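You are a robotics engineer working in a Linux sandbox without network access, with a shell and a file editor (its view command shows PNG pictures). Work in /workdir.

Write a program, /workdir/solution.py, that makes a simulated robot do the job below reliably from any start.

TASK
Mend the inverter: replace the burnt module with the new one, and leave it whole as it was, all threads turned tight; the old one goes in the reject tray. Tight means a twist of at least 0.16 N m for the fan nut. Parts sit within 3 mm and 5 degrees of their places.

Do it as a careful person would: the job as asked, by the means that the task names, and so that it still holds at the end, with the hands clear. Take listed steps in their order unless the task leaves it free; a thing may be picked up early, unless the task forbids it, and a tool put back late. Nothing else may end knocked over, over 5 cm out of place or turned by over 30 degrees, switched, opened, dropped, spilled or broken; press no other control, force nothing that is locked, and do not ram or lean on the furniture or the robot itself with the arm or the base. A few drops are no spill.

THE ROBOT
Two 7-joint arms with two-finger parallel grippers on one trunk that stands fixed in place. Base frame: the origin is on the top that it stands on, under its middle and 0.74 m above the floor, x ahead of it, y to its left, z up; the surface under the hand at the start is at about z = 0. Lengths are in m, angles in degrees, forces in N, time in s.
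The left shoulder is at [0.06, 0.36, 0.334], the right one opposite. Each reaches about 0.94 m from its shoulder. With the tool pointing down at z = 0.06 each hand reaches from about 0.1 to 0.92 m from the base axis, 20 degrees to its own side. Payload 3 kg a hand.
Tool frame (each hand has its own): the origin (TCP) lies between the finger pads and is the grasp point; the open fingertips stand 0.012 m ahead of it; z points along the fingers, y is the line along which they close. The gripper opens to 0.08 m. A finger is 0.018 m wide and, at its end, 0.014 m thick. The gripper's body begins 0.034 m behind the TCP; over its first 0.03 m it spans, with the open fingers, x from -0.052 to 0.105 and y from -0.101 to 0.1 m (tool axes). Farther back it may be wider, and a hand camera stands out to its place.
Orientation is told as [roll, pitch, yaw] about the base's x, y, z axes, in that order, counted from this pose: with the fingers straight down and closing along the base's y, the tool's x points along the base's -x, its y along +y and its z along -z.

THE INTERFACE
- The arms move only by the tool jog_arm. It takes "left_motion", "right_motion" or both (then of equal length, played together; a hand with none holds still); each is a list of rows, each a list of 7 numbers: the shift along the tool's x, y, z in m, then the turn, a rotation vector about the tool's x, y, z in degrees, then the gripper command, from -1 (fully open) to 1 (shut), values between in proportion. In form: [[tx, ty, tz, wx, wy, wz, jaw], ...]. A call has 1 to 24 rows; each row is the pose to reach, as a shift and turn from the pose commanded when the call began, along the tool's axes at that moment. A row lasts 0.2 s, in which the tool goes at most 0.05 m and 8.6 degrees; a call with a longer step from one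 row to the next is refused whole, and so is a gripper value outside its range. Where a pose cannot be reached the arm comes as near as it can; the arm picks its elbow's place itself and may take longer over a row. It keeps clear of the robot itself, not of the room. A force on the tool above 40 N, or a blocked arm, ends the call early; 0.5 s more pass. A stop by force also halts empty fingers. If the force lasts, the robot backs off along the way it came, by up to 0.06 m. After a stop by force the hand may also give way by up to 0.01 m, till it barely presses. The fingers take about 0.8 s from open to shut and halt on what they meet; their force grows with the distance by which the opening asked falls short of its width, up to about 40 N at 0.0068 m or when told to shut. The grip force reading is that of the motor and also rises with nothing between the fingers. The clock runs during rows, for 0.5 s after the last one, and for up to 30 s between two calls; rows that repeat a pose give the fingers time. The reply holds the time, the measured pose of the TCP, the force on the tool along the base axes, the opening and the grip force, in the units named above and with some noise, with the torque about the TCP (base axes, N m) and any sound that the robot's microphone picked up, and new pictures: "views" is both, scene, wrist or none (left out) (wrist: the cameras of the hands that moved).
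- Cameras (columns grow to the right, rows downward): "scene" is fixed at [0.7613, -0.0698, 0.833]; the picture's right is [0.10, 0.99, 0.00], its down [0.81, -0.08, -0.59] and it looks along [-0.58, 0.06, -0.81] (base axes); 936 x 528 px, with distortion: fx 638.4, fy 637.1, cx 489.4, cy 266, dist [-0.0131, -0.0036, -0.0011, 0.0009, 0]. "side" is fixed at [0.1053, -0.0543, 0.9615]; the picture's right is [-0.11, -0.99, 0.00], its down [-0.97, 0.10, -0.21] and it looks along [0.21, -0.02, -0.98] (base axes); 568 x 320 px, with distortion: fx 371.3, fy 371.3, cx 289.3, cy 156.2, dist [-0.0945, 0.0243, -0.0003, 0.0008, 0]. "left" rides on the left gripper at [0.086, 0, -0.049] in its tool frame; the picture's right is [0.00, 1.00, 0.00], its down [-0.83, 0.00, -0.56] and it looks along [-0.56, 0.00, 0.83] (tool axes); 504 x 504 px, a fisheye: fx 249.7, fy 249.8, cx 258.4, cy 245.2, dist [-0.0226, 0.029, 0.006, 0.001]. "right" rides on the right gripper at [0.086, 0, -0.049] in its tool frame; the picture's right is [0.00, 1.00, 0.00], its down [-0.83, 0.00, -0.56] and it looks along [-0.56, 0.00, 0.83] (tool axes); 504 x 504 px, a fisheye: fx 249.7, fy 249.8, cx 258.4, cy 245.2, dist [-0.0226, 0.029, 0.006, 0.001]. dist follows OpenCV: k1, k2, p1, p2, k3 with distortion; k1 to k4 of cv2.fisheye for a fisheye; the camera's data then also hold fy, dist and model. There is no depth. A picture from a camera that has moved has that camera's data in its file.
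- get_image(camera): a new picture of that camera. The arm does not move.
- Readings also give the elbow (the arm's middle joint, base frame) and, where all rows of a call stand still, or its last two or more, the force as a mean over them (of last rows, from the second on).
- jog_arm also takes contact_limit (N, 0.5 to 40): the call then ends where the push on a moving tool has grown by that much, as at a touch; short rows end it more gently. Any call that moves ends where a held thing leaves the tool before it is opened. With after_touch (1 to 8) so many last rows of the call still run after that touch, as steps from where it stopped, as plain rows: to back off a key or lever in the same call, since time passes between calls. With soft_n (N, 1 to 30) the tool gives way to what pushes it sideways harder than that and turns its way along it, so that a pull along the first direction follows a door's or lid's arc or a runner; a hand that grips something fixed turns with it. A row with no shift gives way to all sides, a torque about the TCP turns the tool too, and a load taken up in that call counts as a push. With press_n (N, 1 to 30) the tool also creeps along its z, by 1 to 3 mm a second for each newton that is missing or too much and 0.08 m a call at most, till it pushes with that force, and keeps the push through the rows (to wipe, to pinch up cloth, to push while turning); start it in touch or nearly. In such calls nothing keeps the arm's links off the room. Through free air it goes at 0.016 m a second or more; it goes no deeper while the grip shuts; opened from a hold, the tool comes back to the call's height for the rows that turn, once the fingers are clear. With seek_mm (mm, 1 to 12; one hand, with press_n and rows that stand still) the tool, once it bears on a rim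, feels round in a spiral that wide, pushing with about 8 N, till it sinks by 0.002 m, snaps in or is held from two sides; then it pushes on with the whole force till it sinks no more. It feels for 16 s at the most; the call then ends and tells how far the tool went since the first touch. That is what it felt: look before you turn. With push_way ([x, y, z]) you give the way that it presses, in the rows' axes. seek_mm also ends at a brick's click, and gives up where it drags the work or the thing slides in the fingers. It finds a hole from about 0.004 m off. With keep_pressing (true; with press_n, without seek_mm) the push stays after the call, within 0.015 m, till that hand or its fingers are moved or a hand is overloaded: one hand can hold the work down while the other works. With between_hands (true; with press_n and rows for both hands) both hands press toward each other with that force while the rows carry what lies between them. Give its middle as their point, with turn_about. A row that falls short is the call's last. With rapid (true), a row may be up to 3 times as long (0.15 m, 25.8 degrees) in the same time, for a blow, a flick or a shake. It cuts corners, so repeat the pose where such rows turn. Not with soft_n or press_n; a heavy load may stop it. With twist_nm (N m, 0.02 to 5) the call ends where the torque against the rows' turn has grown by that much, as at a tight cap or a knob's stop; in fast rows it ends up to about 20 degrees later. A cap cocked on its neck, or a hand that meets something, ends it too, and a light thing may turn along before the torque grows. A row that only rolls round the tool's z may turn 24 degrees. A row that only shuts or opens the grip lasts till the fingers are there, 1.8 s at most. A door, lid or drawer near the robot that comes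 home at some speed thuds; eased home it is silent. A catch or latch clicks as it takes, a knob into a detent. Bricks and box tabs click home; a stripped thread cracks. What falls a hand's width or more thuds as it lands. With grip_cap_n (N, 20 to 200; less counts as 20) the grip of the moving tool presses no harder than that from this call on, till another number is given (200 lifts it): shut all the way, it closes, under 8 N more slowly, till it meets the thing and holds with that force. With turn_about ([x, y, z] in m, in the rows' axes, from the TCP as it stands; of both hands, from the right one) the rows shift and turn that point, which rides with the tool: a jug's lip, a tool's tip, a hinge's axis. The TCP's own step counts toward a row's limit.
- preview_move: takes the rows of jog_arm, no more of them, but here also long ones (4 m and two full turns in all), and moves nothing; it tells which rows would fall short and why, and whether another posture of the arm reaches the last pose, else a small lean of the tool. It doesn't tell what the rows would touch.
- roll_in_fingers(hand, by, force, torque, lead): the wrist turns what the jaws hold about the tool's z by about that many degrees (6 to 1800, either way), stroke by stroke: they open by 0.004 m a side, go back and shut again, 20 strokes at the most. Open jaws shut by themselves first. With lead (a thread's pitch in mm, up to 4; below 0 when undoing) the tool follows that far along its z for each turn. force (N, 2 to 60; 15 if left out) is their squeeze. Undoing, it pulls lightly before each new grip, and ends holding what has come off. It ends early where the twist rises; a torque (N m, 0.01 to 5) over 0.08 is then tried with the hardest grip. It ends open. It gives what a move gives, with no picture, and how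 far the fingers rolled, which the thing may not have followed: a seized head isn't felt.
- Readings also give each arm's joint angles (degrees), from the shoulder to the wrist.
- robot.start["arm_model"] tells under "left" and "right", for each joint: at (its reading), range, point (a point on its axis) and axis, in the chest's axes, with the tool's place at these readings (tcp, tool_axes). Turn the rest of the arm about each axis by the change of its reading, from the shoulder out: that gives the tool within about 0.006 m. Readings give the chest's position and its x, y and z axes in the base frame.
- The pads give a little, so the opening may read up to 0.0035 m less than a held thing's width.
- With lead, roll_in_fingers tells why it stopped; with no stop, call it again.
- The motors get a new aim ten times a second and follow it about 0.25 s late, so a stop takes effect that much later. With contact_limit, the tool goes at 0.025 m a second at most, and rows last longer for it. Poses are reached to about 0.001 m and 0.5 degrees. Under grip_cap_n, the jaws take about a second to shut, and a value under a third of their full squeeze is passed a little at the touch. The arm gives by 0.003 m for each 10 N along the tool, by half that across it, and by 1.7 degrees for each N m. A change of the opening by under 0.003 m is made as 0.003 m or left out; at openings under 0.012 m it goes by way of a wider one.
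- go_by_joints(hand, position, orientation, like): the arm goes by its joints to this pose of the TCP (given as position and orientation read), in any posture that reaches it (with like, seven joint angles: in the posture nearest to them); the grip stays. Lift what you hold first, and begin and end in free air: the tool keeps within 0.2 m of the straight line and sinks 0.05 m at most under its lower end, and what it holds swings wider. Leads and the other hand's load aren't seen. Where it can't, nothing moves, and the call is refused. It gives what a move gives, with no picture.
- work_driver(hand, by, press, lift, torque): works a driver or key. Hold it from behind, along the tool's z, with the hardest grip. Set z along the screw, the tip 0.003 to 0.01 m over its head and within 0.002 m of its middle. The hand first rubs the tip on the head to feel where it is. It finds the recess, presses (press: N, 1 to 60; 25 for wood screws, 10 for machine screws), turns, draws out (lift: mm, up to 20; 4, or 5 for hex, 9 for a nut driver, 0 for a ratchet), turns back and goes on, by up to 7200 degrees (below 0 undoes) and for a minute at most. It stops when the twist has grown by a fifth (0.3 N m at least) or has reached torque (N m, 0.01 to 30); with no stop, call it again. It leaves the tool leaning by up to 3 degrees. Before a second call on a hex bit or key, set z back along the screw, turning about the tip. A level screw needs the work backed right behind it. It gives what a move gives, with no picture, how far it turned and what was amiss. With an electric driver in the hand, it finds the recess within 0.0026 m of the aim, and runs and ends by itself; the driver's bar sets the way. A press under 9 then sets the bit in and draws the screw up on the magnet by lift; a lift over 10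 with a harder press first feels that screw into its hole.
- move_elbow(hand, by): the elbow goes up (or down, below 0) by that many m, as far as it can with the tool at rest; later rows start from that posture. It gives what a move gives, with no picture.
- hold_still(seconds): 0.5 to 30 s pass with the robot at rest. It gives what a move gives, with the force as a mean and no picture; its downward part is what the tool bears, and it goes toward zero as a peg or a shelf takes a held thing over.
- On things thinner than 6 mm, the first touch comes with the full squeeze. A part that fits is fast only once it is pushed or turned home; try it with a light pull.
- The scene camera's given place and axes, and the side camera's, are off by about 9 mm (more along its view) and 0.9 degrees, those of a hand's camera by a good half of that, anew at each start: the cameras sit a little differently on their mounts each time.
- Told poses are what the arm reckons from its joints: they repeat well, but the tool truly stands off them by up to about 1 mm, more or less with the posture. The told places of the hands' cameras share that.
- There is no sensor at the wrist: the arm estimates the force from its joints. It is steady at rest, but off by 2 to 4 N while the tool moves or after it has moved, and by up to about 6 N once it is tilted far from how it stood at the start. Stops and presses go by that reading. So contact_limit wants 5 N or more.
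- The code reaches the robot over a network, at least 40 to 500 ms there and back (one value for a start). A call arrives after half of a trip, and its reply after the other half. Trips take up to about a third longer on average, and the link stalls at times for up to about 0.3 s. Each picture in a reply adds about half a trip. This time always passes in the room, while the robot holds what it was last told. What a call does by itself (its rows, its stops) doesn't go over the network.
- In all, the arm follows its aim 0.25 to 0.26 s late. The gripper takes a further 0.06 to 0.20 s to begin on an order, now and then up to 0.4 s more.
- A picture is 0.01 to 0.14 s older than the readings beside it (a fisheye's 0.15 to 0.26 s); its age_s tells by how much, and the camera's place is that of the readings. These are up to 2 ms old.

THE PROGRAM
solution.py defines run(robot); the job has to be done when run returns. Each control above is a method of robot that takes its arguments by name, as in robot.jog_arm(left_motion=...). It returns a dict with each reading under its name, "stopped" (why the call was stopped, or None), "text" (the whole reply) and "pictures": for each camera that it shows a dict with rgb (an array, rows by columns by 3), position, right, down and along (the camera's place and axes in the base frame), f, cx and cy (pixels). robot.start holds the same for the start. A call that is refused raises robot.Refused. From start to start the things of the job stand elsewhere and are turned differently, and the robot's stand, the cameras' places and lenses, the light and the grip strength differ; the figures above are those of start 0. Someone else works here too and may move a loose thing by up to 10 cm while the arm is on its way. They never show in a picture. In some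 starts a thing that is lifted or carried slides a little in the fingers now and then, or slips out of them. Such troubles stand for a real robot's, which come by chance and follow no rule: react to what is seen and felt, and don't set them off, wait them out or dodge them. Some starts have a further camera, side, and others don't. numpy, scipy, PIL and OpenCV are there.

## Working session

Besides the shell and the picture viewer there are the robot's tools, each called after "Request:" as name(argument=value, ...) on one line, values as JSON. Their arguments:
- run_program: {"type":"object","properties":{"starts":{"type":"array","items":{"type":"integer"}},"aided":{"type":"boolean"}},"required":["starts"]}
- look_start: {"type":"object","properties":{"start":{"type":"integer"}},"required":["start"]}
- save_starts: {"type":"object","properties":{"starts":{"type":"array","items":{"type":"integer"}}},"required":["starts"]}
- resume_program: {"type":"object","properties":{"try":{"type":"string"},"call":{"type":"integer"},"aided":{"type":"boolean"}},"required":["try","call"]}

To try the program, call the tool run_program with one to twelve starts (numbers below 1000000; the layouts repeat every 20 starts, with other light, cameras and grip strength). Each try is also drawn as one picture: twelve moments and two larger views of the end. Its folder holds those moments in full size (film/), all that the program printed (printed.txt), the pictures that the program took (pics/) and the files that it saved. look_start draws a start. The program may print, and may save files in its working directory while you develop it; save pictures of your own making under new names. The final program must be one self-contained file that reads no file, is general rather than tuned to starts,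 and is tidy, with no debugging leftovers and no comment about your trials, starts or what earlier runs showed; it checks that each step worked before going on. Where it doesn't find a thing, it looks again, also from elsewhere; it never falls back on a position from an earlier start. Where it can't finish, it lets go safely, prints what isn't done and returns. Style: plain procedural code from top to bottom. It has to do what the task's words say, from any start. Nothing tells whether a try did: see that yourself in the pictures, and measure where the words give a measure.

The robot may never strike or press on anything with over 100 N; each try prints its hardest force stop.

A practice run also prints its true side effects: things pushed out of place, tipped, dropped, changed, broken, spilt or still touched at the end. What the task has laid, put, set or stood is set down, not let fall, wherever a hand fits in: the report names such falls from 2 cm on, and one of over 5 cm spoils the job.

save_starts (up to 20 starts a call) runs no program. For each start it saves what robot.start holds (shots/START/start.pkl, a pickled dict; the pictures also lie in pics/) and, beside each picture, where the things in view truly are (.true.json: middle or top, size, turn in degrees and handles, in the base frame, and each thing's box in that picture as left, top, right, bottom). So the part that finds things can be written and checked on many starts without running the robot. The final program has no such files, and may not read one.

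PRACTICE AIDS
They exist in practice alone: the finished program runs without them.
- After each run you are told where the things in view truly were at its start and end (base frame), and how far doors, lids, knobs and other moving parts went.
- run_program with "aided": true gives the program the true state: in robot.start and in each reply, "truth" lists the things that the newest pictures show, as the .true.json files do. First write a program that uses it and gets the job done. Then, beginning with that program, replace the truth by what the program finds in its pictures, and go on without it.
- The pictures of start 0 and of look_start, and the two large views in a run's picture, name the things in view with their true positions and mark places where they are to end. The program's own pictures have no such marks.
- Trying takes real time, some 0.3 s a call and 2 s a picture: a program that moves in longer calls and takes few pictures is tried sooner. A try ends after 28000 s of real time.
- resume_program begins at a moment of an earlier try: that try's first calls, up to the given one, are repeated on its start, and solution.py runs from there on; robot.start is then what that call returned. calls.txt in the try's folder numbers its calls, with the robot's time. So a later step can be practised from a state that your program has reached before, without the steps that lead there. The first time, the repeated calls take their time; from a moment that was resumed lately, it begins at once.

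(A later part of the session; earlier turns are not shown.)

Request:
run_program(starts=[44,45,46,47,48,49,50,51,52,53,54,55])

```text
start 44: the program ran to its end; ended at 1009 s after 589 calls; force stops 0; side effects: none; picture: runs/030_start44/film.png
truly, at the start (base frame, m): finned heat sink middle [0.304, 0.045, 0.06], turned -90.0 degrees; fan bracket middle [0.304, 0.045, 0.084], turned -90.0 degrees; new module middle [0.184, -0.022, 0.018], turned -138.0 degrees; fan nut middle [0.304, 0.107, 0.085], turned -90.0 degrees; fan nut middle [0.304, -0.017, 0.085], turned -90.0 degrees; burnt module middle [0.304, 0.045, 0.035], turned -90.0 degrees; reject tray top [0.287, -0.27, 0.012], turned -90.0 degrees; inverter leaflet middle [0.612, -0.067, 0.133], turned -89.0 degrees; reject tray middle [0.287, -0.27, 0.023], turned -90.0 degrees; inverter chassis middle [0.322, 0.045, 0.047], turned -90.0 degrees; repair kit board middle [0.327, 0.045, 0.006], turned -90.0 degrees
truly, at the end (base frame, m): finned heat sink middle [0.303, 0.045, 0.06], turned -90.0 degrees; fan bracket middle [0.303, 0.046, 0.084], turned -90.0 degrees; new module middle [0.303, 0.046, 0.035], turned -90.0 degrees; fan nut middle [0.303, 0.108, 0.085], turned -153.0 degrees; fan nut middle [0.302, -0.016, 0.085], turned -95.0 degrees; burnt module middle [0.287, -0.272, 0.022], turned -120.0 degrees; reject tray top [0.287, -0.27, 0.012], turned -90.0 degrees; inverter chassis middle [0.321, 0.046, 0.047], turned -90.0 degrees; repair kit board middle [0.327, 0.045, 0.006], turned -90.0 degrees; inverter leaflet middle [0.612, -0.067, 0.133], turned -89.0 degrees; reject tray middle [0.287, -0.27, 0.023], turned -90.0 degrees
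The inverter is mended.

start 45: the program ran to its end; ended at 1038 s after 565 calls; force stops 0; side effects: none; picture: runs/030_start45/film.png
truly, at the start (base frame, m): finned heat sink middle [0.354, -0.005, 0.06], turned -90.0 degrees; fan bracket middle [0.354, -0.005, 0.084], turned -90.0 degrees; new module middle [0.237, -0.041, 0.018], turned 45.0 degrees; fan nut middle [0.354, 0.057, 0.085], turned -90.0 degrees; fan nut middle [0.354, -0.067, 0.085], turned -90.0 degrees; burnt module middle [0.354, -0.005, 0.035], turned -90.0 degrees; reject tray top [0.337, -0.32, 0.012], turned -90.0 degrees; inverter leaflet middle [0.674, -0.034, 0.133], turned -88.0 degrees; reject tray middle [0.337, -0.32, 0.023], turned -90.0 degrees; inverter chassis middle [0.372, -0.005, 0.047], turned -90.0 degrees; repair kit board middle [0.377, -0.005, 0.006], turned -90.0 degrees
truly, at the end (base frame, m): finned heat sink middle [0.354, -0.004, 0.06], turned -91.0 degrees; fan bracket middle [0.353, -0.005, 0.084], turned -91.0 degrees; new module middle [0.353, -0.004, 0.035], turned 90.0 degrees; fan nut middle [0.354, 0.058, 0.085], turned -154.0 degrees; fan nut middle [0.352, -0.066, 0.085], turned -69.0 degrees; burnt module middle [0.338, -0.32, 0.022], turned -120.0 degrees; reject tray top [0.337, -0.32, 0.012], turned -90.0 degrees; inverter chassis middle [0.371, -0.004, 0.047], turned -91.0 degrees; repair kit board middle [0.377, -0.005, 0.006], turned -90.0 degrees; inverter leaflet middle [0.674, -0.034, 0.133], turned -88.0 degrees; reject tray middle [0.337, -0.32, 0.023], turned -90.0 degrees
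The inverter is mended.

start 46: the program ran to its end; ended at 923 s after 549 calls; force stops 0; side effects: none; picture: runs/030_start46/film.png
truly, at the start (base frame, m): finned heat sink middle [0.254, 0.045, 0.06], turned -90.0 degrees; fan bracket middle [0.254, 0.045, 0.084], turned -90.0 degrees; new module middle [0.149, -0.119, 0.02], turned 126.0 degrees; fan nut middle [0.254, 0.107, 0.085], turned -90.0 degrees; fan nut middle [0.254, -0.017, 0.085], turned -90.0 degrees; reject tray top [0.237, -0.27, 0.012], turned -90.0 degrees; inverter leaflet middle [0.562, -0.017, 0.133], turned -94.0 degrees; inverter chassis middle [0.272, 0.045, 0.047], turned -90.0 degrees; repair kit board middle [0.277, 0.045, 0.006], turned -90.0 degrees; circuit board middle [0.875, 0.372, 0.118], turned 179.0 degrees
truly, at the end (base frame, m): finned heat sink middle [0.253, 0.046, 0.06], turned -90.0 degrees; fan bracket middle [0.254, 0.045, 0.084], turned -90.0 degrees; new module middle [0.253, 0.045, 0.035], turned -90.0 degrees; fan nut middle [0.253, 0.107, 0.085], turned -156.0 degrees; fan nut middle [0.253, -0.017, 0.085], turned -100.0 degrees; burnt module middle [0.236, -0.272, 0.022], turned -120.0 degrees; reject tray top [0.237, -0.27, 0.012], turned -90.0 degrees; inverter chassis middle [0.271, 0.045, 0.047], turned -90.0 degrees; repair kit board middle [0.277, 0.045, 0.006], turned -90.0 degrees; inverter leaflet middle [0.562, -0.017, 0.133], turned -94.0 degrees; reject tray middle [0.237, -0.27, 0.023], turned -90.0 degrees
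The inverter is mended.

start 47: the program ran to its end; ended at 1011 s after 599 calls; force stops 0; side effects: none; picture: runs/030_start47/film.png
truly, at the start (base frame, m): finned heat sink middle [0.354, -0.005, 0.06], turned -90.0 degrees; fan bracket middle [0.354, -0.005, 0.084], turned -90.0 degrees; new module middle [0.212, -0.17, 0.015], turned 11.0 degrees; fan nut middle [0.354, 0.057, 0.085], turned -90.0 degrees; fan nut middle [0.354, -0.067, 0.085], turned -90.0 degrees; burnt module middle [0.354, -0.005, 0.035], turned -90.0 degrees; reject tray top [0.337, -0.32, 0.012], turned -90.0 degrees; reject tray middle [0.337, -0.32, 0.023], turned -90.0 degrees; inverter leaflet middle [0.667, 0.051, 0.133], turned -89.0 degrees; inverter chassis middle [0.372, -0.005, 0.047], turned -90.0 degrees; repair kit board middle [0.377, -0.005, 0.006], turned -90.0 degrees
truly, at the end (base frame, m): finned heat sink middle [0.354, -0.004, 0.06], turned -90.0 degrees; fan bracket middle [0.354, -0.004, 0.084], turned -91.0 degrees; new module middle [0.354, -0.004, 0.035], turned -91.0 degrees; fan nut middle [0.355, 0.058, 0.085], turned -142.0 degrees; fan nut middle [0.353, -0.066, 0.085], turned -77.0 degrees; burnt module middle [0.338, -0.32, 0.022], turned -120.0 degrees; reject tray top [0.337, -0.32, 0.012], turned -90.0 degrees; inverter chassis middle [0.372, -0.004, 0.047], turned -91.0 degrees; repair kit board middle [0.377, -0.005, 0.006], turned -90.0 degrees; inverter leaflet middle [0.667, 0.051, 0.133], turned -89.0 degrees; reject tray middle [0.337, -0.32, 0.023], turned -90.0 degrees
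The inverter is mended.

start 48: the program ran to its end; ended at 836 s after 555 calls; force stops 0; side effects: none; picture: runs/030_start48/film.png
truly, at the start (base frame, m): finned heat sink middle [0.254, 0.045, 0.06], turned -90.0 degrees; fan bracket middle [0.254, 0.045, 0.084], turned -90.0 degrees; new module middle [0.154, -0.058, 0.018], turned 178.0 degrees; fan nut middle [0.254, 0.107, 0.085], turned -90.0 degrees; fan nut middle [0.254, -0.017, 0.085], turned -90.0 degrees; burnt module middle [0.254, 0.045, 0.035], turned -90.0 degrees; reject tray top [0.237, -0.27, 0.012], turned -90.0 degrees; circuit board middle [0.875, 0.372, 0.118], turned 179.0 degrees; inverter leaflet middle [0.554, 0.031, 0.133], turned -94.0 degrees
truly, at the end (base frame, m): finned heat sink middle [0.252, 0.046, 0.06], turned -91.0 degrees; fan bracket middle [0.252, 0.047, 0.084], turned -90.0 degrees; new module middle [0.253, 0.047, 0.035], turned -91.0 degrees; fan nut middle [0.253, 0.109, 0.085], turned -152.0 degrees; fan nut middle [0.252, -0.015, 0.085], turned -91.0 degrees; burnt module middle [0.237, -0.27, 0.022], turned -120.0 degrees; reject tray top [0.237, -0.27, 0.012], turned -90.0 degrees; inverter chassis middle [0.271, 0.046, 0.047], turned -91.0 degrees; repair kit board middle [0.277, 0.045, 0.006], turned -90.0 degrees; inverter leaflet middle [0.554, 0.031, 0.133], turned -94.0 degrees; reject tray middle [0.237, -0.27, 0.023], turned -90.0 degrees
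The inverter is mended.

start 49: the program ran to its end; ended at 1457 s after 784 calls; force stops 0; side effects: none; picture: runs/030_start49/film.png
truly, at the start (base frame, m): finned heat sink middle [0.304, 0.045, 0.06], turned -90.0 degrees; fan bracket middle [0.304, 0.045, 0.084], turned -90.0 degrees; new module middle [0.265, -0.099, 0.022], turned 141.0 degrees; fan nut middle [0.304, 0.107, 0.085], turned -90.0 degrees; fan nut middle [0.304, -0.017, 0.085], turned -90.0 degrees; burnt module middle [0.304, 0.045, 0.035], turned -90.0 degrees; reject tray top [0.287, -0.27, 0.012], turned -90.0 degrees; inverter leaflet middle [0.614, 0.023, 0.133], turned -90.0 degrees; reject tray middle [0.287, -0.27, 0.023], turned -90.0 degrees; circuit board middle [0.925, 0.372, 0.118], turned 179.0 degrees; inverter chassis middle [0.322, 0.045, 0.047], turned -90.0 degrees
truly, at the end (base frame, m): finned heat sink middle [0.36, 0.24, 0.023], turned -90.0 degrees; fan bracket middle [0.4, -0.12, 0.017], turned -135.0 degrees; new module middle [0.265, -0.098, 0.022], turned 141.0 degrees; fan nut middle [0.21, 0.05, 0.015], turned -58.0 degrees; fan nut middle [0.21, -0.02, 0.015], turned -57.0 degrees; burnt module middle [0.389, 0.331, 0.026], turned 163.0 degrees; reject tray top [0.287, -0.27, 0.012], turned -90.0 degrees; inverter chassis middle [0.321, 0.046, 0.047], turned -90.0 degrees; repair kit board middle [0.327, 0.045, 0.006], turned -90.0 degrees; inverter leaflet middle [0.614, 0.023, 0.133], turned -90.0 degrees; reject tray middle [0.287, -0.27, 0.023], turned -90.0 degrees
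Mishap: the burnt module has slipped out of the fingers
Mishap: the burnt module has slipped out of the fingers
Mishap: the fingers did not close on the burnt module
Mishap: the fingers did not close on the burnt module
Mishap: the burnt module is nowhere to be seen
Could not put the burnt module in the reject tray; going through the steps once more.
Mishap: the burnt module is nowhere to be seen
Not done: put the burnt module in the reject tray; fit the new module; fit the heat sink; fit the fan bracket; screw on the left nut; screw on the right nut; tighten the nuts; check the inverter

start 50: the program ran to its end; ended at 920 s after 602 calls; force stops 0; side effects: none; picture: runs/030_start50/film.png
truly, at the start (base frame, m): finned heat sink middle [0.254, 0.045, 0.06], turned -90.0 degrees; fan bracket middle [0.254, 0.045, 0.084], turned -90.0 degrees; new module middle [0.136, 0.02, 0.018], turned -119.0 degrees; fan nut middle [0.254, 0.107, 0.085], turned -90.0 degrees; fan nut middle [0.254, -0.017, 0.085], turned -90.0 degrees; burnt module middle [0.254, 0.045, 0.035], turned -90.0 degrees; reject tray top [0.237, -0.27, 0.012], turned -90.0 degrees; inverter leaflet middle [0.562, 0.02, 0.133], turned -84.0 degrees; reject tray middle [0.237, -0.27, 0.023], turned -90.0 degrees; inverter chassis middle [0.272, 0.045, 0.047], turned -90.0 degrees
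truly, at the end (base frame, m): finned heat sink middle [0.254, 0.046, 0.06], turned -89.0 degrees; fan bracket middle [0.254, 0.046, 0.084], turned -90.0 degrees; new module middle [0.254, 0.045, 0.035], turned -90.0 degrees; fan nut middle [0.254, 0.107, 0.085], turned -140.0 degrees; fan nut middle [0.254, -0.017, 0.085], turned -117.0 degrees; burnt module middle [0.237, -0.273, 0.022], turned -120.0 degrees; reject tray top [0.237, -0.27, 0.012], turned -90.0 degrees; inverter chassis middle [0.272, 0.045, 0.047], turned -90.0 degrees; repair kit board middle [0.277, 0.045, 0.006], turned -90.0 degrees; inverter leaflet middle [0.562, 0.02, 0.133], turned -84.0 degrees; reject tray middle [0.237, -0.27, 0.023], turned -90.0 degrees
The inverter is mended.

start 51: the program ran to its end; ended at 961 s after 648 calls; force stops 0; side effects: none; picture: runs/030_start51/film.png
truly, at the start (base frame, m): finned heat sink middle [0.304, 0.045, 0.06], turned -90.0 degrees; fan bracket middle [0.304, 0.045, 0.084], turned -90.0 degrees; new module middle [0.268, -0.118, 0.022], turned -108.0 degrees; fan nut middle [0.304, 0.107, 0.085], turned -90.0 degrees; fan nut middle [0.304, -0.017, 0.085], turned -90.0 degrees; burnt module middle [0.304, 0.045, 0.035], turned -90.0 degrees; reject tray top [0.287, -0.27, 0.012], turned -90.0 degrees; inverter leaflet middle [0.597, 0.013, 0.133], turned -88.0 degrees; inverter chassis middle [0.322, 0.045, 0.047], turned -90.0 degrees; reject tray middle [0.287, -0.27, 0.023], turned -90.0 degrees; repair kit board middle [0.327, 0.045, 0.006], turned -90.0 degrees; circuit board middle [0.925, 0.372, 0.118], turned 179.0 degrees
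truly, at the end (base frame, m): finned heat sink middle [0.304, 0.045, 0.06], turned -90.0 degrees; fan bracket middle [0.304, 0.045, 0.084], turned -90.0 degrees; new module middle [0.303, 0.045, 0.035], turned -90.0 degrees; fan nut middle [0.303, 0.107, 0.085], turned -152.0 degrees; fan nut middle [0.304, -0.017, 0.085], turned -91.0 degrees; burnt module middle [0.289, -0.272, 0.022], turned -120.0 degrees; reject tray top [0.287, -0.27, 0.012], turned -90.0 degrees; inverter chassis middle [0.321, 0.045, 0.047], turned -90.0 degrees; repair kit board middle [0.327, 0.045, 0.006], turned -90.0 degrees; inverter leaflet middle [0.597, 0.013, 0.133], turned -88.0 degrees; reject tray middle [0.287, -0.27, 0.023], turned -90.0 degrees
The inverter is mended.

start 52: the program ran to its end; ended at 1031 s after 609 calls; force stops 0; side effects: none; picture: runs/030_start52/film.png
truly, at the start (base frame, m): finned heat sink middle [0.354, 0.045, 0.06], turned -90.0 degrees; fan bracket middle [0.354, 0.045, 0.084], turned -90.0 degrees; new module middle [0.222, -0.141, 0.017], turned 123.0 degrees; fan nut middle [0.354, 0.107, 0.085], turned -90.0 degrees; fan nut middle [0.354, -0.017, 0.085], turned -90.0 degrees; burnt module middle [0.354, 0.045, 0.035], turned -90.0 degrees; reject tray top [0.337, -0.27, 0.012], turned -90.0 degrees; inverter leaflet middle [0.652, -0.021, 0.133], turned -89.0 degrees; reject tray middle [0.337, -0.27, 0.023], turned -90.0 degrees; inverter chassis middle [0.372, 0.045, 0.047], turned -90.0 degrees; repair kit board middle [0.377, 0.045, 0.006], turned -90.0 degrees
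truly, at the end (base frame, m): finned heat sink middle [0.353, 0.045, 0.06], turned -90.0 degrees; fan bracket middle [0.353, 0.046, 0.084], turned -90.0 degrees; new module middle [0.353, 0.045, 0.035], turned 90.0 degrees; fan nut middle [0.353, 0.107, 0.085], turned -139.0 degrees; fan nut middle [0.353, -0.017, 0.085], turned -75.0 degrees; burnt module middle [0.337, -0.273, 0.022], turned -120.0 degrees; reject tray top [0.337, -0.27, 0.012], turned -90.0 degrees; inverter chassis middle [0.371, 0.046, 0.047], turned -90.0 degrees; repair kit board middle [0.377, 0.045, 0.006], turned -90.0 degrees; inverter leaflet middle [0.652, -0.021, 0.133], turned -89.0 degrees; reject tray middle [0.337, -0.27, 0.023], turned -90.0 degrees
The inverter is mended.

start 53: the program ran to its end; ended at 1033 s after 602 calls; force stops 0; side effects: none; picture: runs/030_start53/film.png
truly, at the start (base frame, m): finned heat sink middle [0.354, 0.045, 0.06], turned -90.0 degrees; fan bracket middle [0.354, 0.045, 0.084], turned -90.0 degrees; new module middle [0.244, -0.077, 0.018], turned 70.0 degrees; fan nut middle [0.354, 0.107, 0.085], turned -90.0 degrees; fan nut middle [0.354, -0.017, 0.085], turned -90.0 degrees; burnt module middle [0.354, 0.045, 0.035], turned -90.0 degrees; reject tray top [0.337, -0.27, 0.012], turned -90.0 degrees; reject tray middle [0.337, -0.27, 0.023], turned -90.0 degrees; inverter leaflet middle [0.677, -0.054, 0.133], turned -87.0 degrees; inverter chassis middle [0.372, 0.045, 0.047], turned -90.0 degrees; repair kit board middle [0.377, 0.045, 0.006], turned -90.0 degrees
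truly, at the end (base frame, m): finned heat sink middle [0.353, 0.045, 0.06], turned -90.0 degrees; fan bracket middle [0.353, 0.046, 0.084], turned -90.0 degrees; new module middle [0.354, 0.046, 0.035], turned 90.0 degrees; fan nut middle [0.354, 0.108, 0.085], turned 167.0 degrees; fan nut middle [0.353, -0.016, 0.085], turned -142.0 degrees; burnt module middle [0.338, -0.274, 0.022], turned -120.0 degrees; reject tray top [0.337, -0.27, 0.012], turned -90.0 degrees; inverter chassis middle [0.372, 0.046, 0.047], turned -90.0 degrees; repair kit board middle [0.377, 0.045, 0.006], turned -90.0 degrees; inverter leaflet middle [0.677, -0.054, 0.133], turned -87.0 degrees; reject tray middle [0.337, -0.27, 0.023], turned -90.0 degrees
The inverter is mended.

start 54: the program ran to its end; ended at 875 s after 554 calls; force stops 0; side effects: none; picture: runs/030_start54/film.png
truly, at the start (base frame, m): finned heat sink middle [0.304, -0.005, 0.06], turned -90.0 degrees; fan bracket middle [0.304, -0.005, 0.084], turned -90.0 degrees; new module middle [0.167, -0.113, 0.016], turned 130.0 degrees; fan nut middle [0.304, 0.057, 0.085], turned -90.0 degrees; fan nut middle [0.304, -0.067, 0.085], turned -90.0 degrees; burnt module middle [0.304, -0.005, 0.035], turned -90.0 degrees; reject tray top [0.287, -0.32, 0.012], turned -90.0 degrees; inverter leaflet middle [0.623, 0.044, 0.133], turned -93.0 degrees; inverter chassis middle [0.322, -0.005, 0.047], turned -90.0 degrees; reject tray middle [0.287, -0.32, 0.023], turned -90.0 degrees; repair kit board middle [0.327, -0.005, 0.006], turned -90.0 degrees
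truly, at the end (base frame, m): finned heat sink middle [0.303, -0.004, 0.06], turned -91.0 degrees; fan bracket middle [0.303, -0.003, 0.084], turned -91.0 degrees; new module middle [0.304, -0.004, 0.035], turned -91.0 degrees; fan nut middle [0.304, 0.058, 0.085], turned -132.0 degrees; fan nut middle [0.303, -0.066, 0.085], turned -111.0 degrees; burnt module middle [0.286, -0.322, 0.022], turned -120.0 degrees; reject tray top [0.287, -0.32, 0.012], turned -90.0 degrees; inverter chassis middle [0.322, -0.004, 0.047], turned -91.0 degrees; repair kit board middle [0.327, -0.005, 0.006], turned -90.0 degrees; inverter leaflet middle [0.623, 0.044, 0.133], turned -93.0 degrees; reject tray middle [0.287, -0.32, 0.023], turned -90.0 degrees
The inverter is mended.

start 55: the program ran to its end; ended at 1082 s after 605 calls; force stops 0; side effects: none; picture: runs/030_start55/film.png
truly, at the start (base frame, m): finned heat sink middle [0.304, 0.045, 0.06], turned -90.0 degrees; fan bracket middle [0.304, 0.045, 0.084], turned -90.0 degrees; new module middle [0.183, -0.107, 0.018], turned -13.0 degrees; fan nut middle [0.304, 0.107, 0.085], turned -90.0 degrees; fan nut middle [0.304, -0.017, 0.085], turned -90.0 degrees; burnt module middle [0.304, 0.045, 0.035], turned -90.0 degrees; reject tray top [0.287, -0.27, 0.012], turned -90.0 degrees; inverter leaflet middle [0.62, 0.13, 0.133], turned -87.0 degrees; reject tray middle [0.287, -0.27, 0.023], turned -90.0 degrees; circuit board middle [0.925, 0.372, 0.118], turned 179.0 degrees; inverter chassis middle [0.322, 0.045, 0.047], turned -90.0 degrees; repair kit board middle [0.327, 0.045, 0.006], turned -90.0 degrees
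truly, at the end (base frame, m): finned heat sink middle [0.301, 0.045, 0.06], turned -91.0 degrees; fan bracket middle [0.301, 0.046, 0.084], turned -91.0 degrees; new module middle [0.302, 0.046, 0.035], turned -91.0 degrees; fan nut middle [0.304, 0.108, 0.085], turned -146.0 degrees; fan nut middle [0.301, -0.016, 0.085], turned -101.0 degrees; burnt module middle [0.288, -0.271, 0.022], turned -120.0 degrees; reject tray top [0.287, -0.27, 0.012], turned -90.0 degrees; inverter chassis middle [0.32, 0.046, 0.047], turned -91.0 degrees; repair kit board middle [0.327, 0.045, 0.006], turned -90.0 degrees; inverter leaflet middle [0.62, 0.13, 0.133], turned -87.0 degrees; reject tray middle [0.287, -0.27, 0.023], turned -90.0 degrees
The inverter is mended.
```

```bash
cd /workdir; ls runs/030_start49 runs/030_start49/pics | head -120; wc -l runs/030_start49/calls.txt; cat runs/030_start49/printed.txt
```

```text
runs/030_start49:
calls.txt
film
film.png
pics
printed.txt
solution.py

runs/030_start49/pics:
000_left.json
000_left.png
000_right.json
000_right.png
000_scene.json
000_scene.png
000_side.json
000_side.png
006_left.json
006_left.png
009_left.json
009_left.png
013_left.json
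013_left.png
016_left.json
016_left.png
017_left.json
017_left.png
025_left.json
025_left.png
027_left.json
027_left.png
086_left.json
086_left.png
094_left.json
094_left.png
098_left.json
098_left.png
100_left.json
100_left.png
154_left.json
154_left.png
162_left.json
162_left.png
164_left.json
164_left.png
166_left.json
166_left.png
175_left.json
175_left.png
183_left.json
183_left.png
185_left.json
185_left.png
187_left.json
187_left.png
199_left.json
199_left.png
207_left.json
207_left.png
211_left.json
211_left.png
214_left.json
214_left.png
223_left.json
223_left.png
226_left.json
226_left.png
230_left.json
230_left.png
233_left.json
233_left.png
237_left.json
237_left.png
240_left.json
240_left.png
243_left.json
243_left.png
250_left.json
250_left.png
252_left.json
252_left.png
263_left.json
263_left.png
271_left.json
271_left.png
274_left.json
274_left.png
277_left.json
277_left.png
280_left.json
280_left.png
283_left.json
283_left.png
286_left.json
286_left.png
298_left.json
298_left.png
304_left.json
304_left.png
307_left.json
307_left.png
310_left.json
310_left.png
314_left.json
314_left.png
317_left.json
317_left.png
320_left.json
320_left.png
324_left.json
324_left.png
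327_left.json
327_left.png
330_left.json
330_left.png
336_left.json
336_left.png
339_left.json
339_left.png
342_left.json
784 runs/030_start49/calls.txt
Mishap: the burnt module has slipped out of the fingers
Mishap: the burnt module has slipped out of the fingers
Mishap: the fingers did not close on the burnt module
Mishap: the fingers did not close on the burnt module
Mishap: the burnt module is nowhere to be seen
Could not put the burnt module in the reject tray; going through the steps once more.
Mishap: the burnt module is nowhere to be seen
Not done: put the burnt module in the reject tray; fit the new module; fit the heat sink; fit the fan bracket; screw on the left nut; screw on the right nut; tighten the nuts; check the inverter
```

View /workdir/runs/030_start49/film.png

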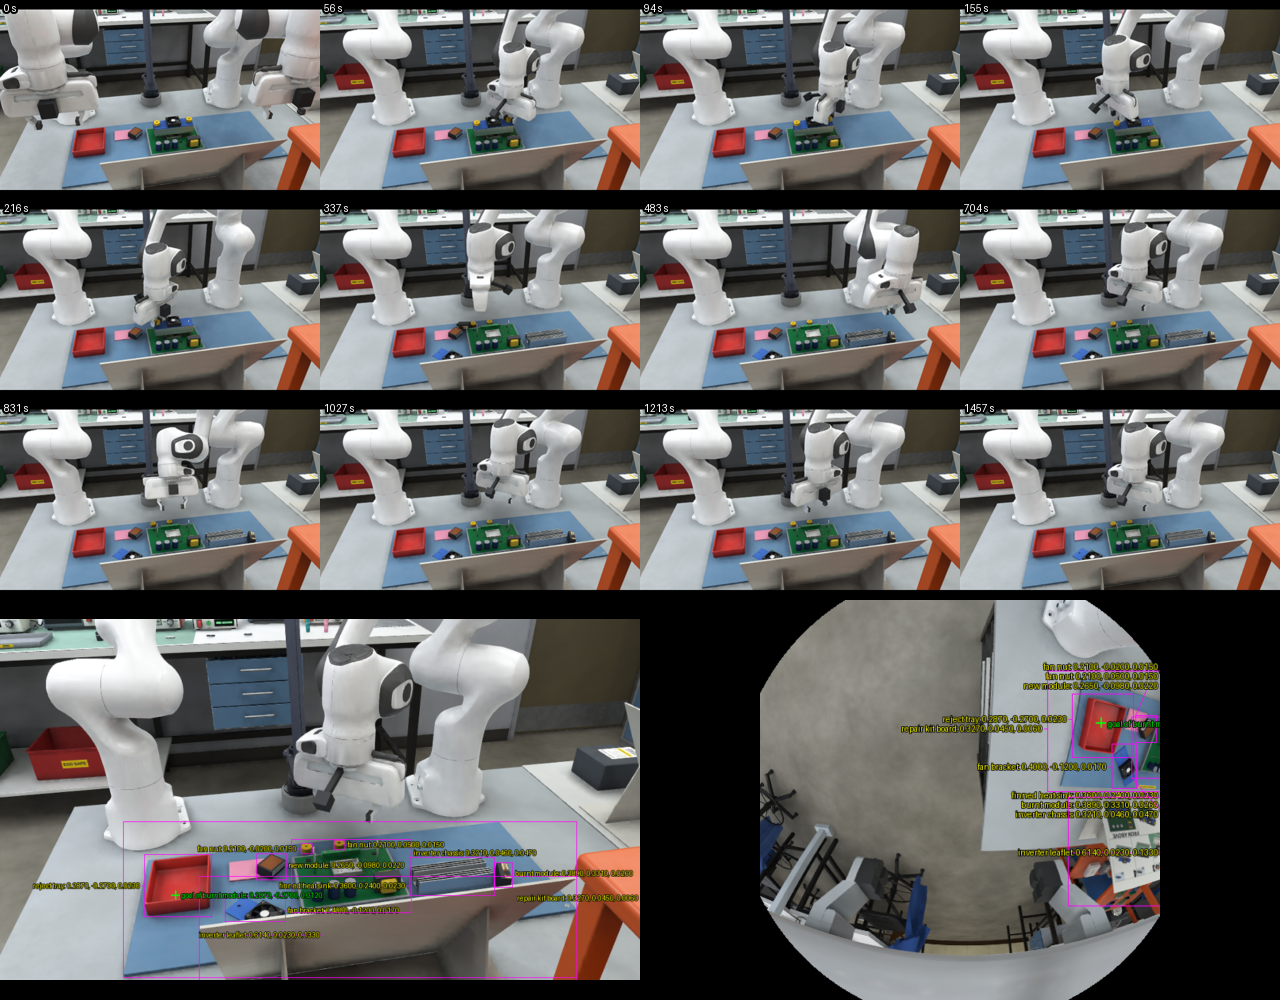

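```bash
cd /workdir; sed -n '205,345p' runs/030_start49/calls.txt | cut -c1-230
```

```text
205 370.4 s jog_arm
206 370.5 s get_image
207 389.0 s jog_arm
208 391.0 s go_by_joints
209 391.3 s preview_move
210 396.7 s jog_arm
211 398.4 s jog_arm
212 398.5 s get_image
213 402.4 s jog_arm
214 402.5 s get_image
215 403.6 s jog_arm
216 404.7 s jog_arm
217 406.3 s jog_arm
218 409.1 s jog_arm
219 410.9 s jog_arm
220 412.7 s jog_arm
221 414.5 s jog_arm
222 417.4 s preview_move
223 421.6 s jog_arm
224 421.7 s get_image
225 422.7 s preview_move
226 426.8 s jog_arm
227 430.2 s jog_arm
228 431.4 s jog_arm
229 432.9 s jog_arm
230 434.7 s jog_arm
231 434.8 s get_image
232 435.0 s preview_move
233 438.6 s jog_arm
234 438.8 s get_image
235 439.0 s preview_move
236 443.0 s jog_arm
237 443.1 s get_image
238 443.4 s preview_move
239 447.6 s jog_arm
240 447.7 s get_image
241 449.5 s preview_move
242 454.8 s jog_arm
243 454.9 s get_image
244 458.8 s jog_arm
245 458.9 s get_image
246 460.1 s jog_arm
247 461.1 s jog_arm
248 462.1 s jog_arm
249 463.5 s jog_arm
250 466.4 s jog_arm
251 468.1 s jog_arm
252 469.9 s jog_arm
253 471.7 s jog_arm
254 473.9 s preview_move
255 475.5 s jog_arm
256 476.5 s jog_arm
257 476.6 s get_image
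258 478.0 s jog_arm
259 480.5 s go_by_joints
260 480.6 s preview_move
261 483.2 s jog_arm
262 483.3 s get_image
263 483.6 s preview_move
264 487.8 s jog_arm
265 487.9 s get_image
266 488.1 s preview_move
267 492.2 s jog_arm
268 492.3 s get_image
269 509.7 s preview_move
270 512.2 s jog_arm
271 512.3 s get_image
272 512.5 s preview_move
273 516.5 s jog_arm
274 516.6 s get_image
275 516.9 s preview_move
276 520.9 s jog_arm
277 521.0 s get_image
278 537.4 s preview_move
279 539.7 s jog_arm
280 539.8 s get_image
281 540.0 s preview_move
282 544.2 s jog_arm
283 544.3 s get_image
284 544.5 s preview_move
285 548.6 s jog_arm
286 548.7 s get_image
287 564.7 s jog_arm
288 566.7 s go_by_joints
289 566.8 s preview_move
290 569.0 s jog_arm
291 569.1 s get_image
292 569.4 s preview_move
293 573.4 s jog_arm
294 573.5 s get_image
295 573.7 s preview_move
296 577.8 s jog_arm
297 577.9 s get_image
298 592.2 s preview_move
299 597.8 s jog_arm
300 599.9 s jog_arm
301 600.0 s get_image
302 604.1 s jog_arm
303 604.2 s get_image
304 605.3 s jog_arm
305 606.4 s jog_arm
306 607.4 s jog_arm
307 608.8 s jog_arm
308 611.6 s jog_arm
309 613.4 s jog_arm
310 615.0 s jog_arm
311 616.4 s jog_arm
312 618.2 s jog_arm
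313 618.3 s get_image
314 620.1 s jog_arm
315 622.8 s go_by_joints
316 622.9 s preview_move
317 624.6 s jog_arm
318 624.7 s get_image
319 624.9 s preview_move
320 628.9 s jog_arm
321 629.0 s get_image
322 629.2 s preview_move
323 633.2 s jog_arm
324 633.3 s get_image
325 634.5 s preview_move
326 635.9 s jog_arm
327 636.0 s get_image
328 636.3 s preview_move
329 640.5 s jog_arm
330 640.6 s get_image
331 640.8 s preview_move
332 644.8 s jog_arm
333 644.9 s get_image
334 646.6 s preview_move
335 648.0 s jog_arm
336 648.1 s get_image
337 648.3 s preview_move
338 652.5 s jog_arm
339 652.6 s get_image
340 652.9 s preview_move
341 656.9 s jog_arm
342 657.0 s get_image
343 658.4 s preview_move
344 660.0 s jog_arm
345 660.1 s get_image
```

```bash
cd /workdir; cat > dev/m2.py <<'E'
import sys,cv2,numpy as np
run=sys.argv[1]; ims=[]
for n in sys.argv[3:]:
    im=cv2.imread('/workdir/runs/%s/pics/%03d_left.png'%(run,int(n))); cv2.putText(im,n,(5,25),0,.8,(0,255,255),2); ims.append(im)
while len(ims)%4: ims.append(ims[0]*0)
cv2.imwrite('/workdir/view/'+sys.argv[2],np.vstack([np.hstack(ims[i:i+4]) for i in range(0,len(ims),4)]))
E
python dev/m2.py 030_start49 a.png 214 223 226 230 233 237 240 243 250 252 263 271; python dev/m2.py 030_start49 b.png 274 277 280 283 286 298 304 307 310 314 317 320; cat runs/030_start49/pics/263_left.json
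```

```text
{"position": [0.3806, 0.43, 0.2376], "right": [1.0, 0.0027, -0.0037], "down": [0.0017, -0.9705, -0.2414], "along": [-0.0042, 0.2414, -0.9705], "f": 249.7, "cx": 258.4, "cy": 245.2, "fy": 249.8, "dist": [-0.0226, 0.029, 0.006, 0.001], "model": "fisheye", "age_s": 0.201}
```

View /workdir/view/a.png

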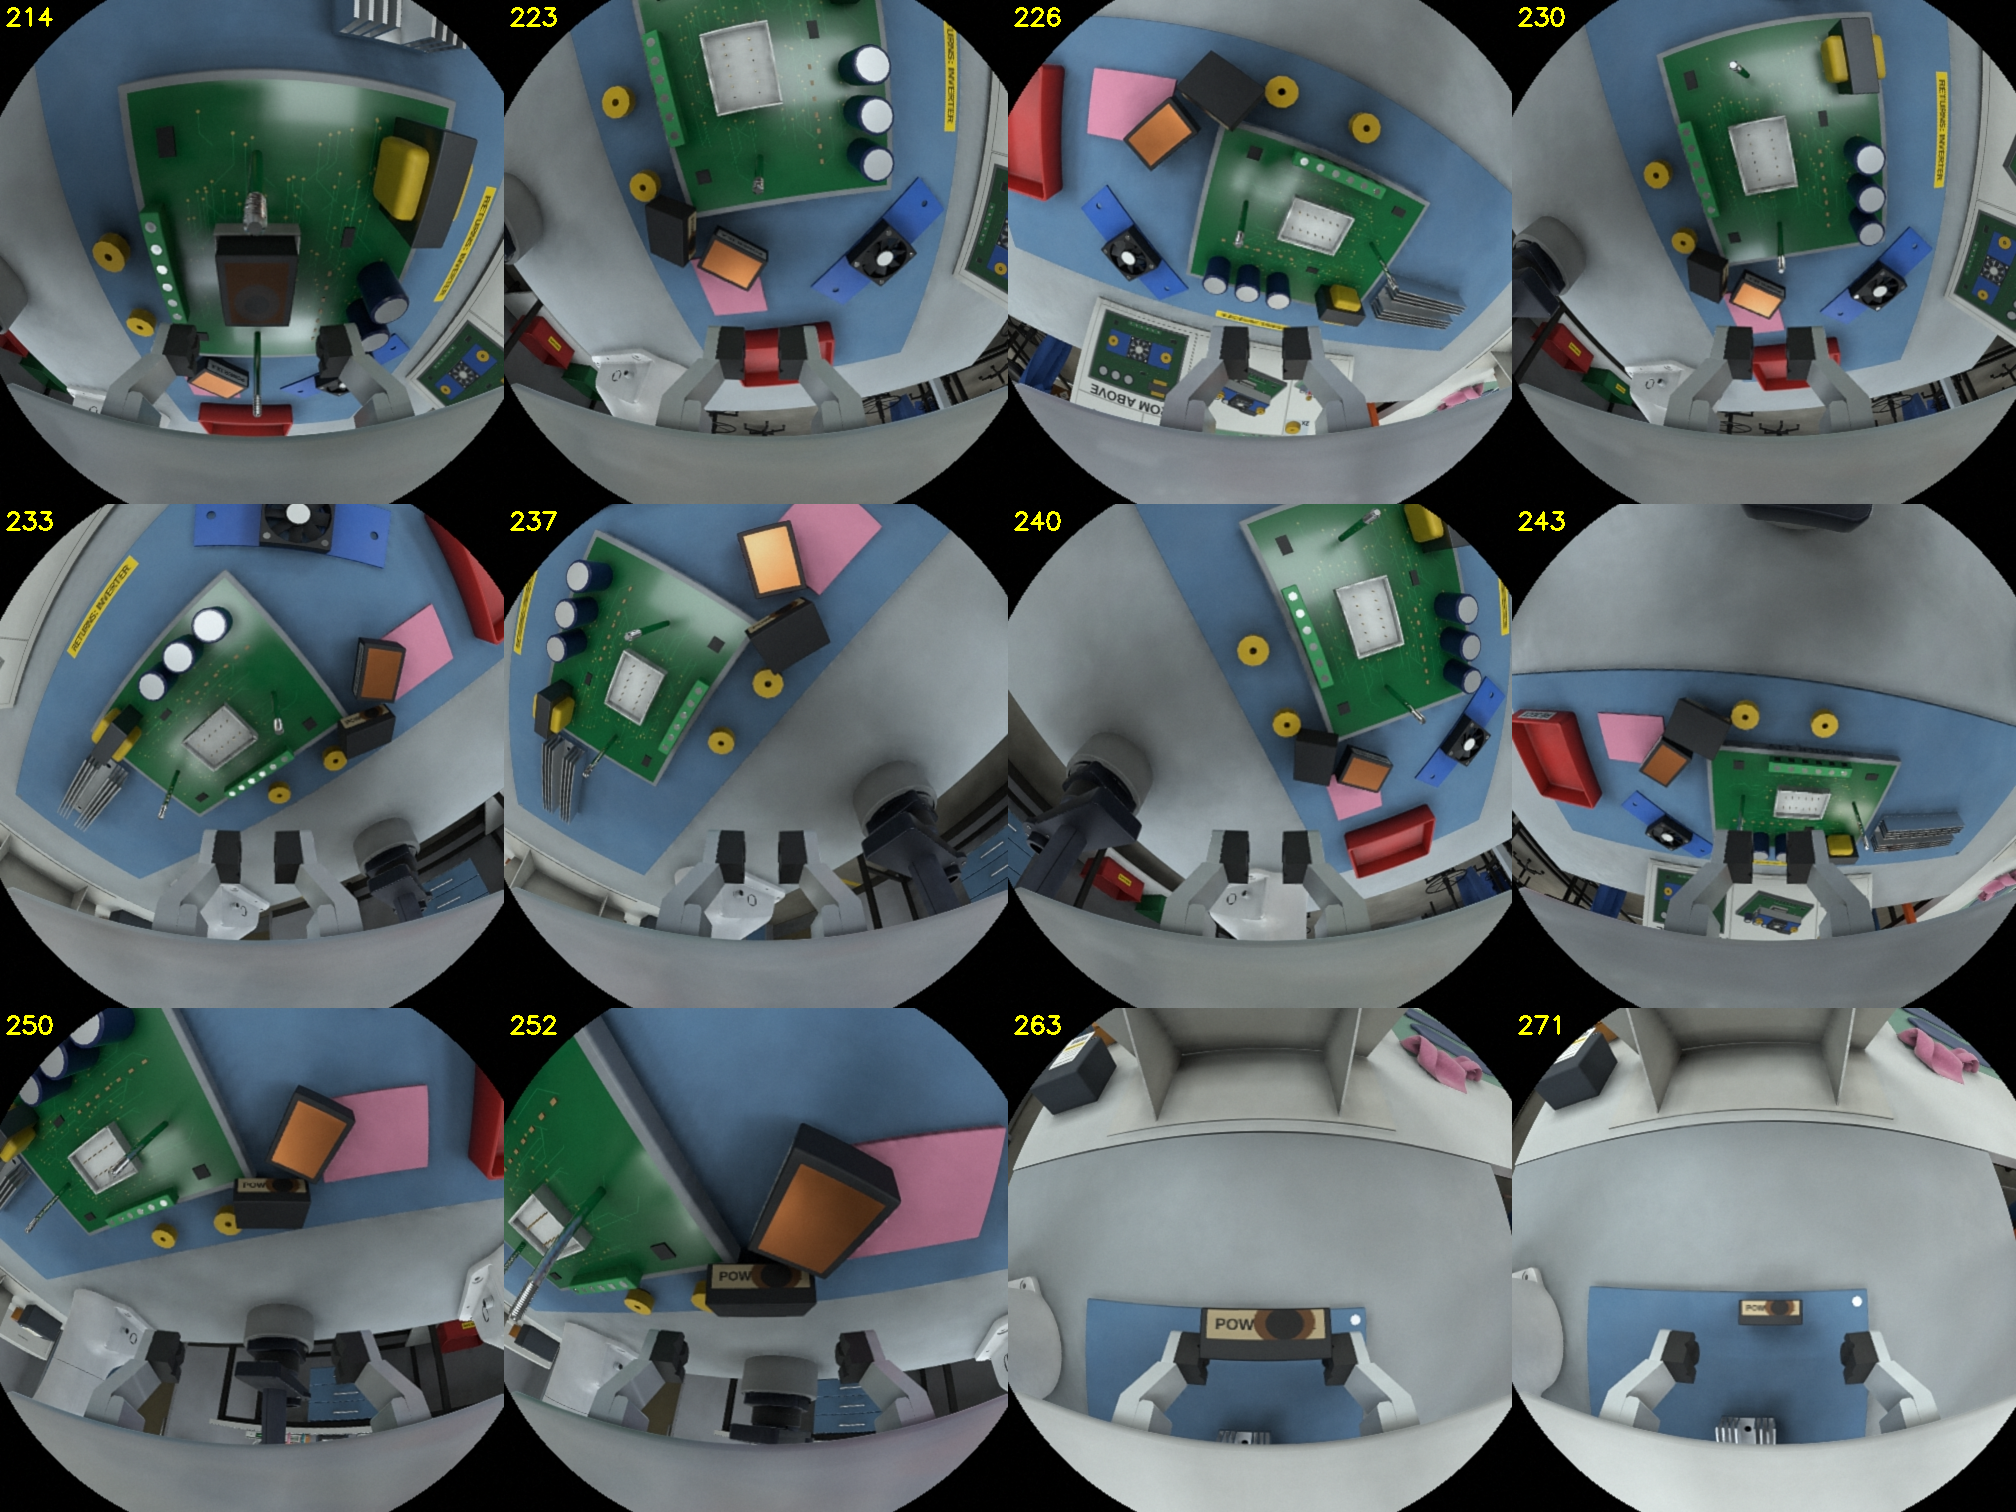

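View /workdir/view/b.png

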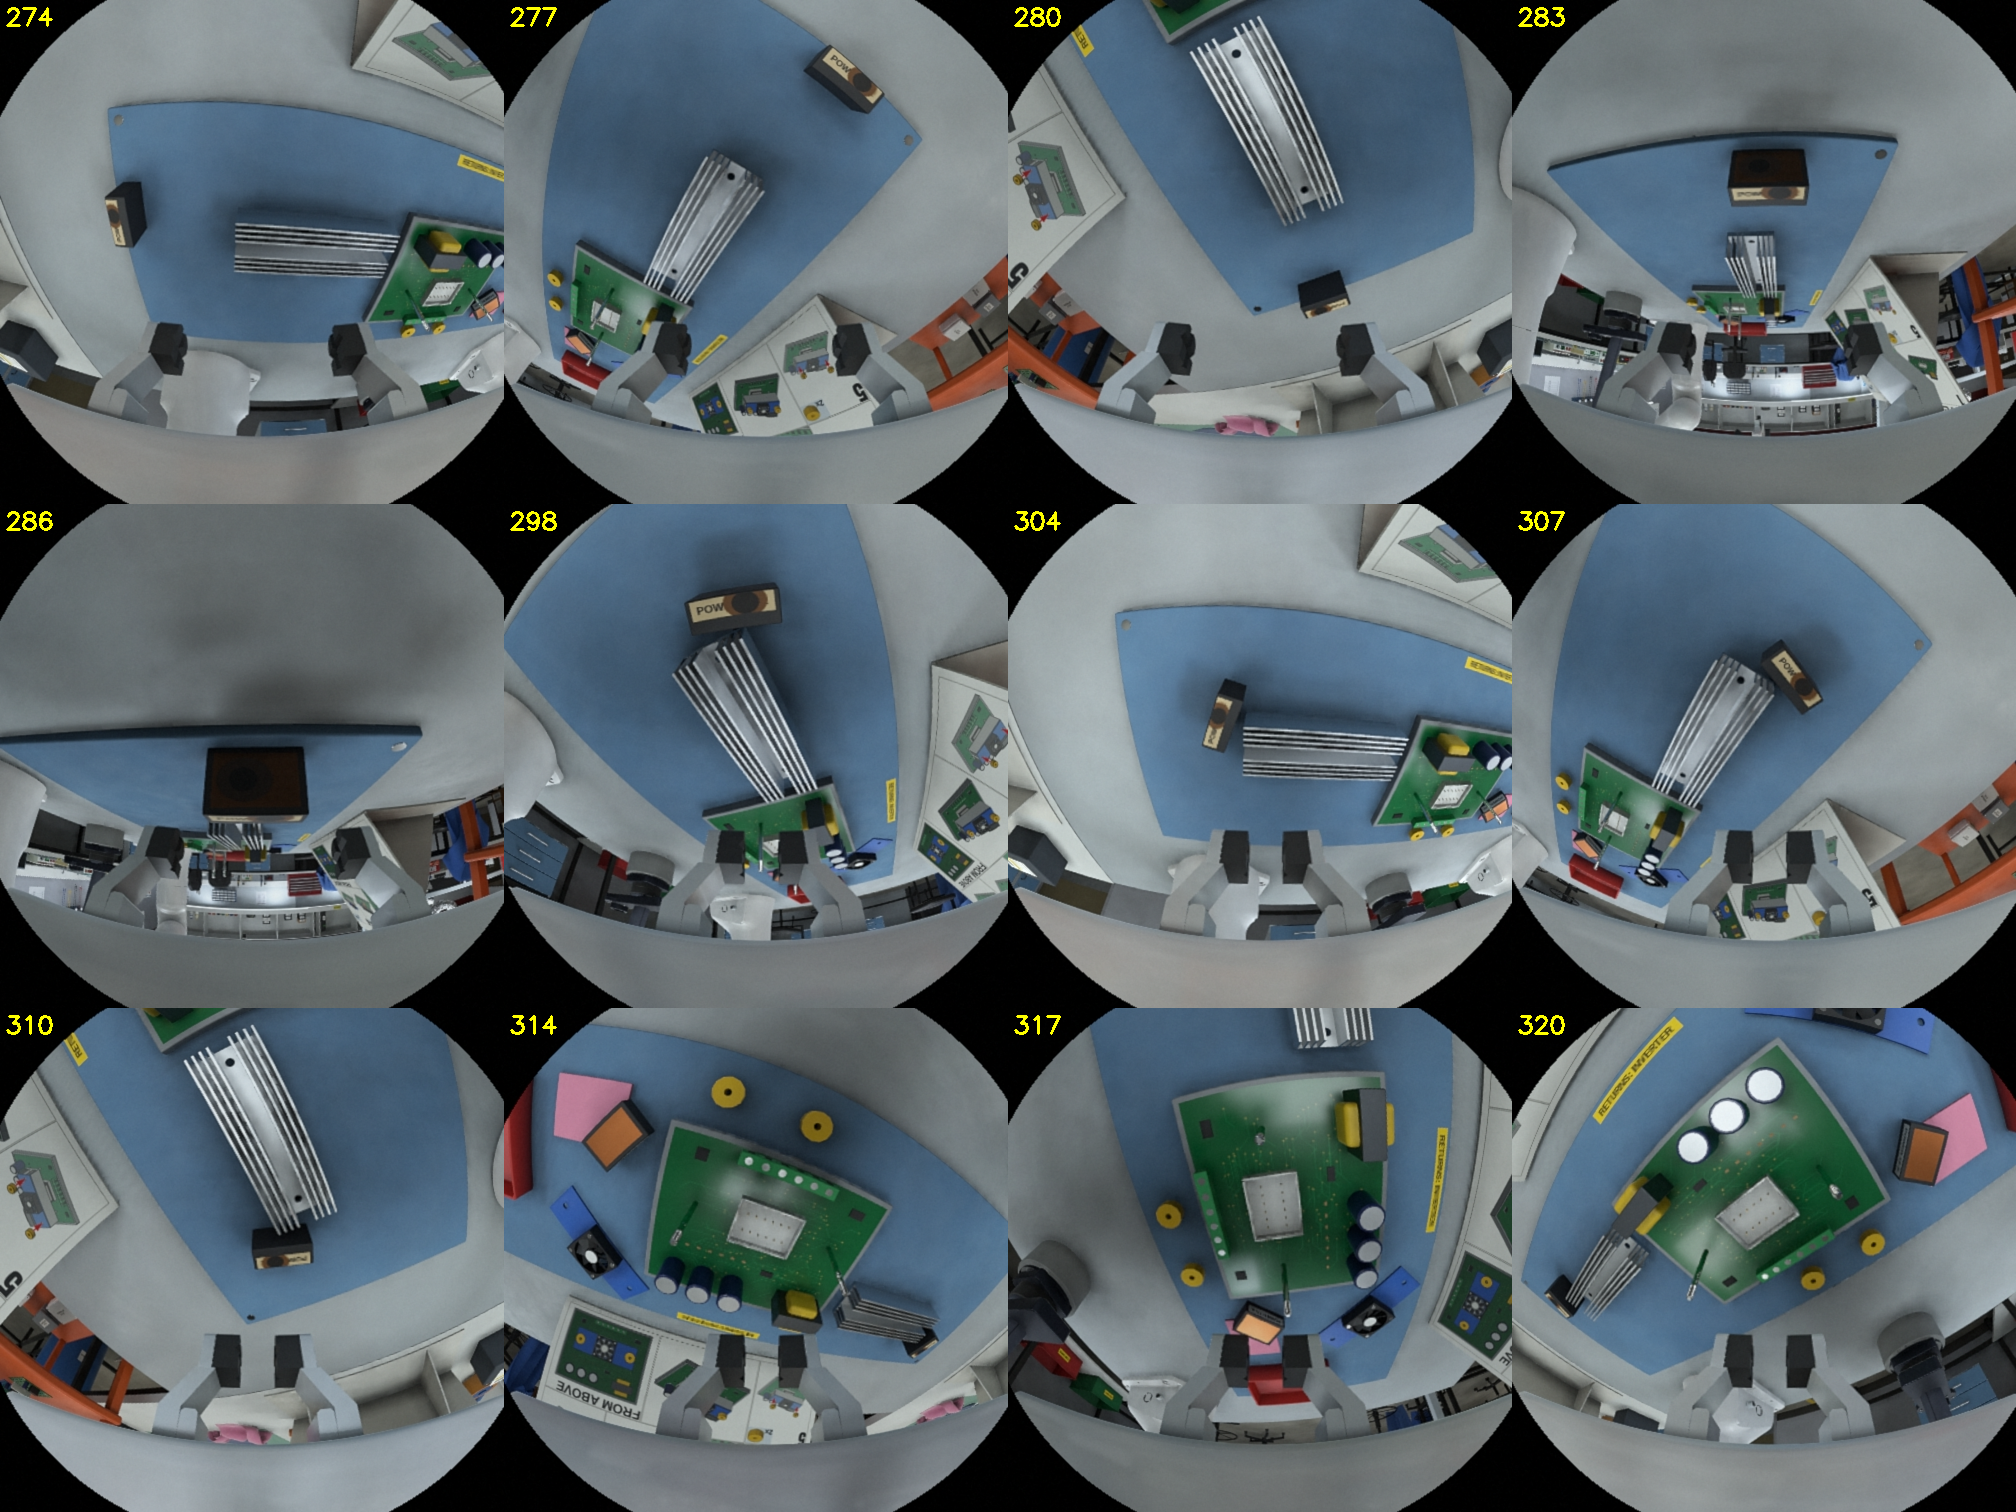

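```bash
cd /workdir; ls runs/030_start49/pics | grep left.png | sed 's/_left.png//' | tr '\n' ' '; echo; grep get_image runs/030_start49/calls.txt | awk '{printf "%s ", $1}'
```

```text
000 006 009 013 016 017 025 027 086 094 098 100 154 162 164 166 175 183 185 187 199 207 211 214 223 226 230 233 237 240 243 250 252 263 271 274 277 280 283 286 298 304 307 310 314 317 320 324 327 330 336 339 342 347 349 359 364 367 371 374 377 380 383 386 389 392 395 399 402 405 408 411 414 417 420 423 427 430 433 436 439 442 446 449 452 455 458 461 464 468 471 474 477 480 483 488 491 494 497 500 507 512 515 518 521 524 527 531 534 537 540 543 546 549 552 556 559 562 565 568 571 574 577 580 583 587 590 593 596 599 602 605 608 611 615 618 621 624 627 630 635 638 641 644 647 650 654 657 660 663 666 669 672 675 678 681 684 687 693 696 699 702 705 708 711 714 717 720 724 727 730 733 736 739 742 745 748 751 754 758 761 764 769 772 775 778 781 784 790 793 796 799 802 805 808 811 814 817 820 823 829 832 835 837 839 842 845 
5 7 10 12 13 19 21 67 74 77 79 125 132 134 136 144 151 153 155 166 173 177 179 188 191 194 197 200 203 206 212 214 224 231 234 237 240 243 245 257 262 265 268 271 274 277 280 283 286 291 294 297 301 303 313 318 321 324 327 330 333 336 339 342 345 348 351 354 357 360 363 366 369 372 375 378 381 384 387 390 393 396 399 402 405 408 411 414 417 420 423 426 429 432 437 440 443 446 448 455 460 463 466 469 472 475 478 481 484 487 490 493 496 499 502 505 508 511 514 517 520 523 526 529 532 535 538 541 544 547 550 553 556 559 562 565 568 571 574 579 582 585 588 591 594 597 600 603 606 609 612 615 618 621 624 627 630 635 638 641 644 647 650 653 656 659 662 665 668 671 674 677 680 683 686 689 692 695 698 701 704 709 712 715 718 721 724 729 732 735 738 741 744 747 750 753 756 759 762 767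 770 773 775 777 780 783 
```

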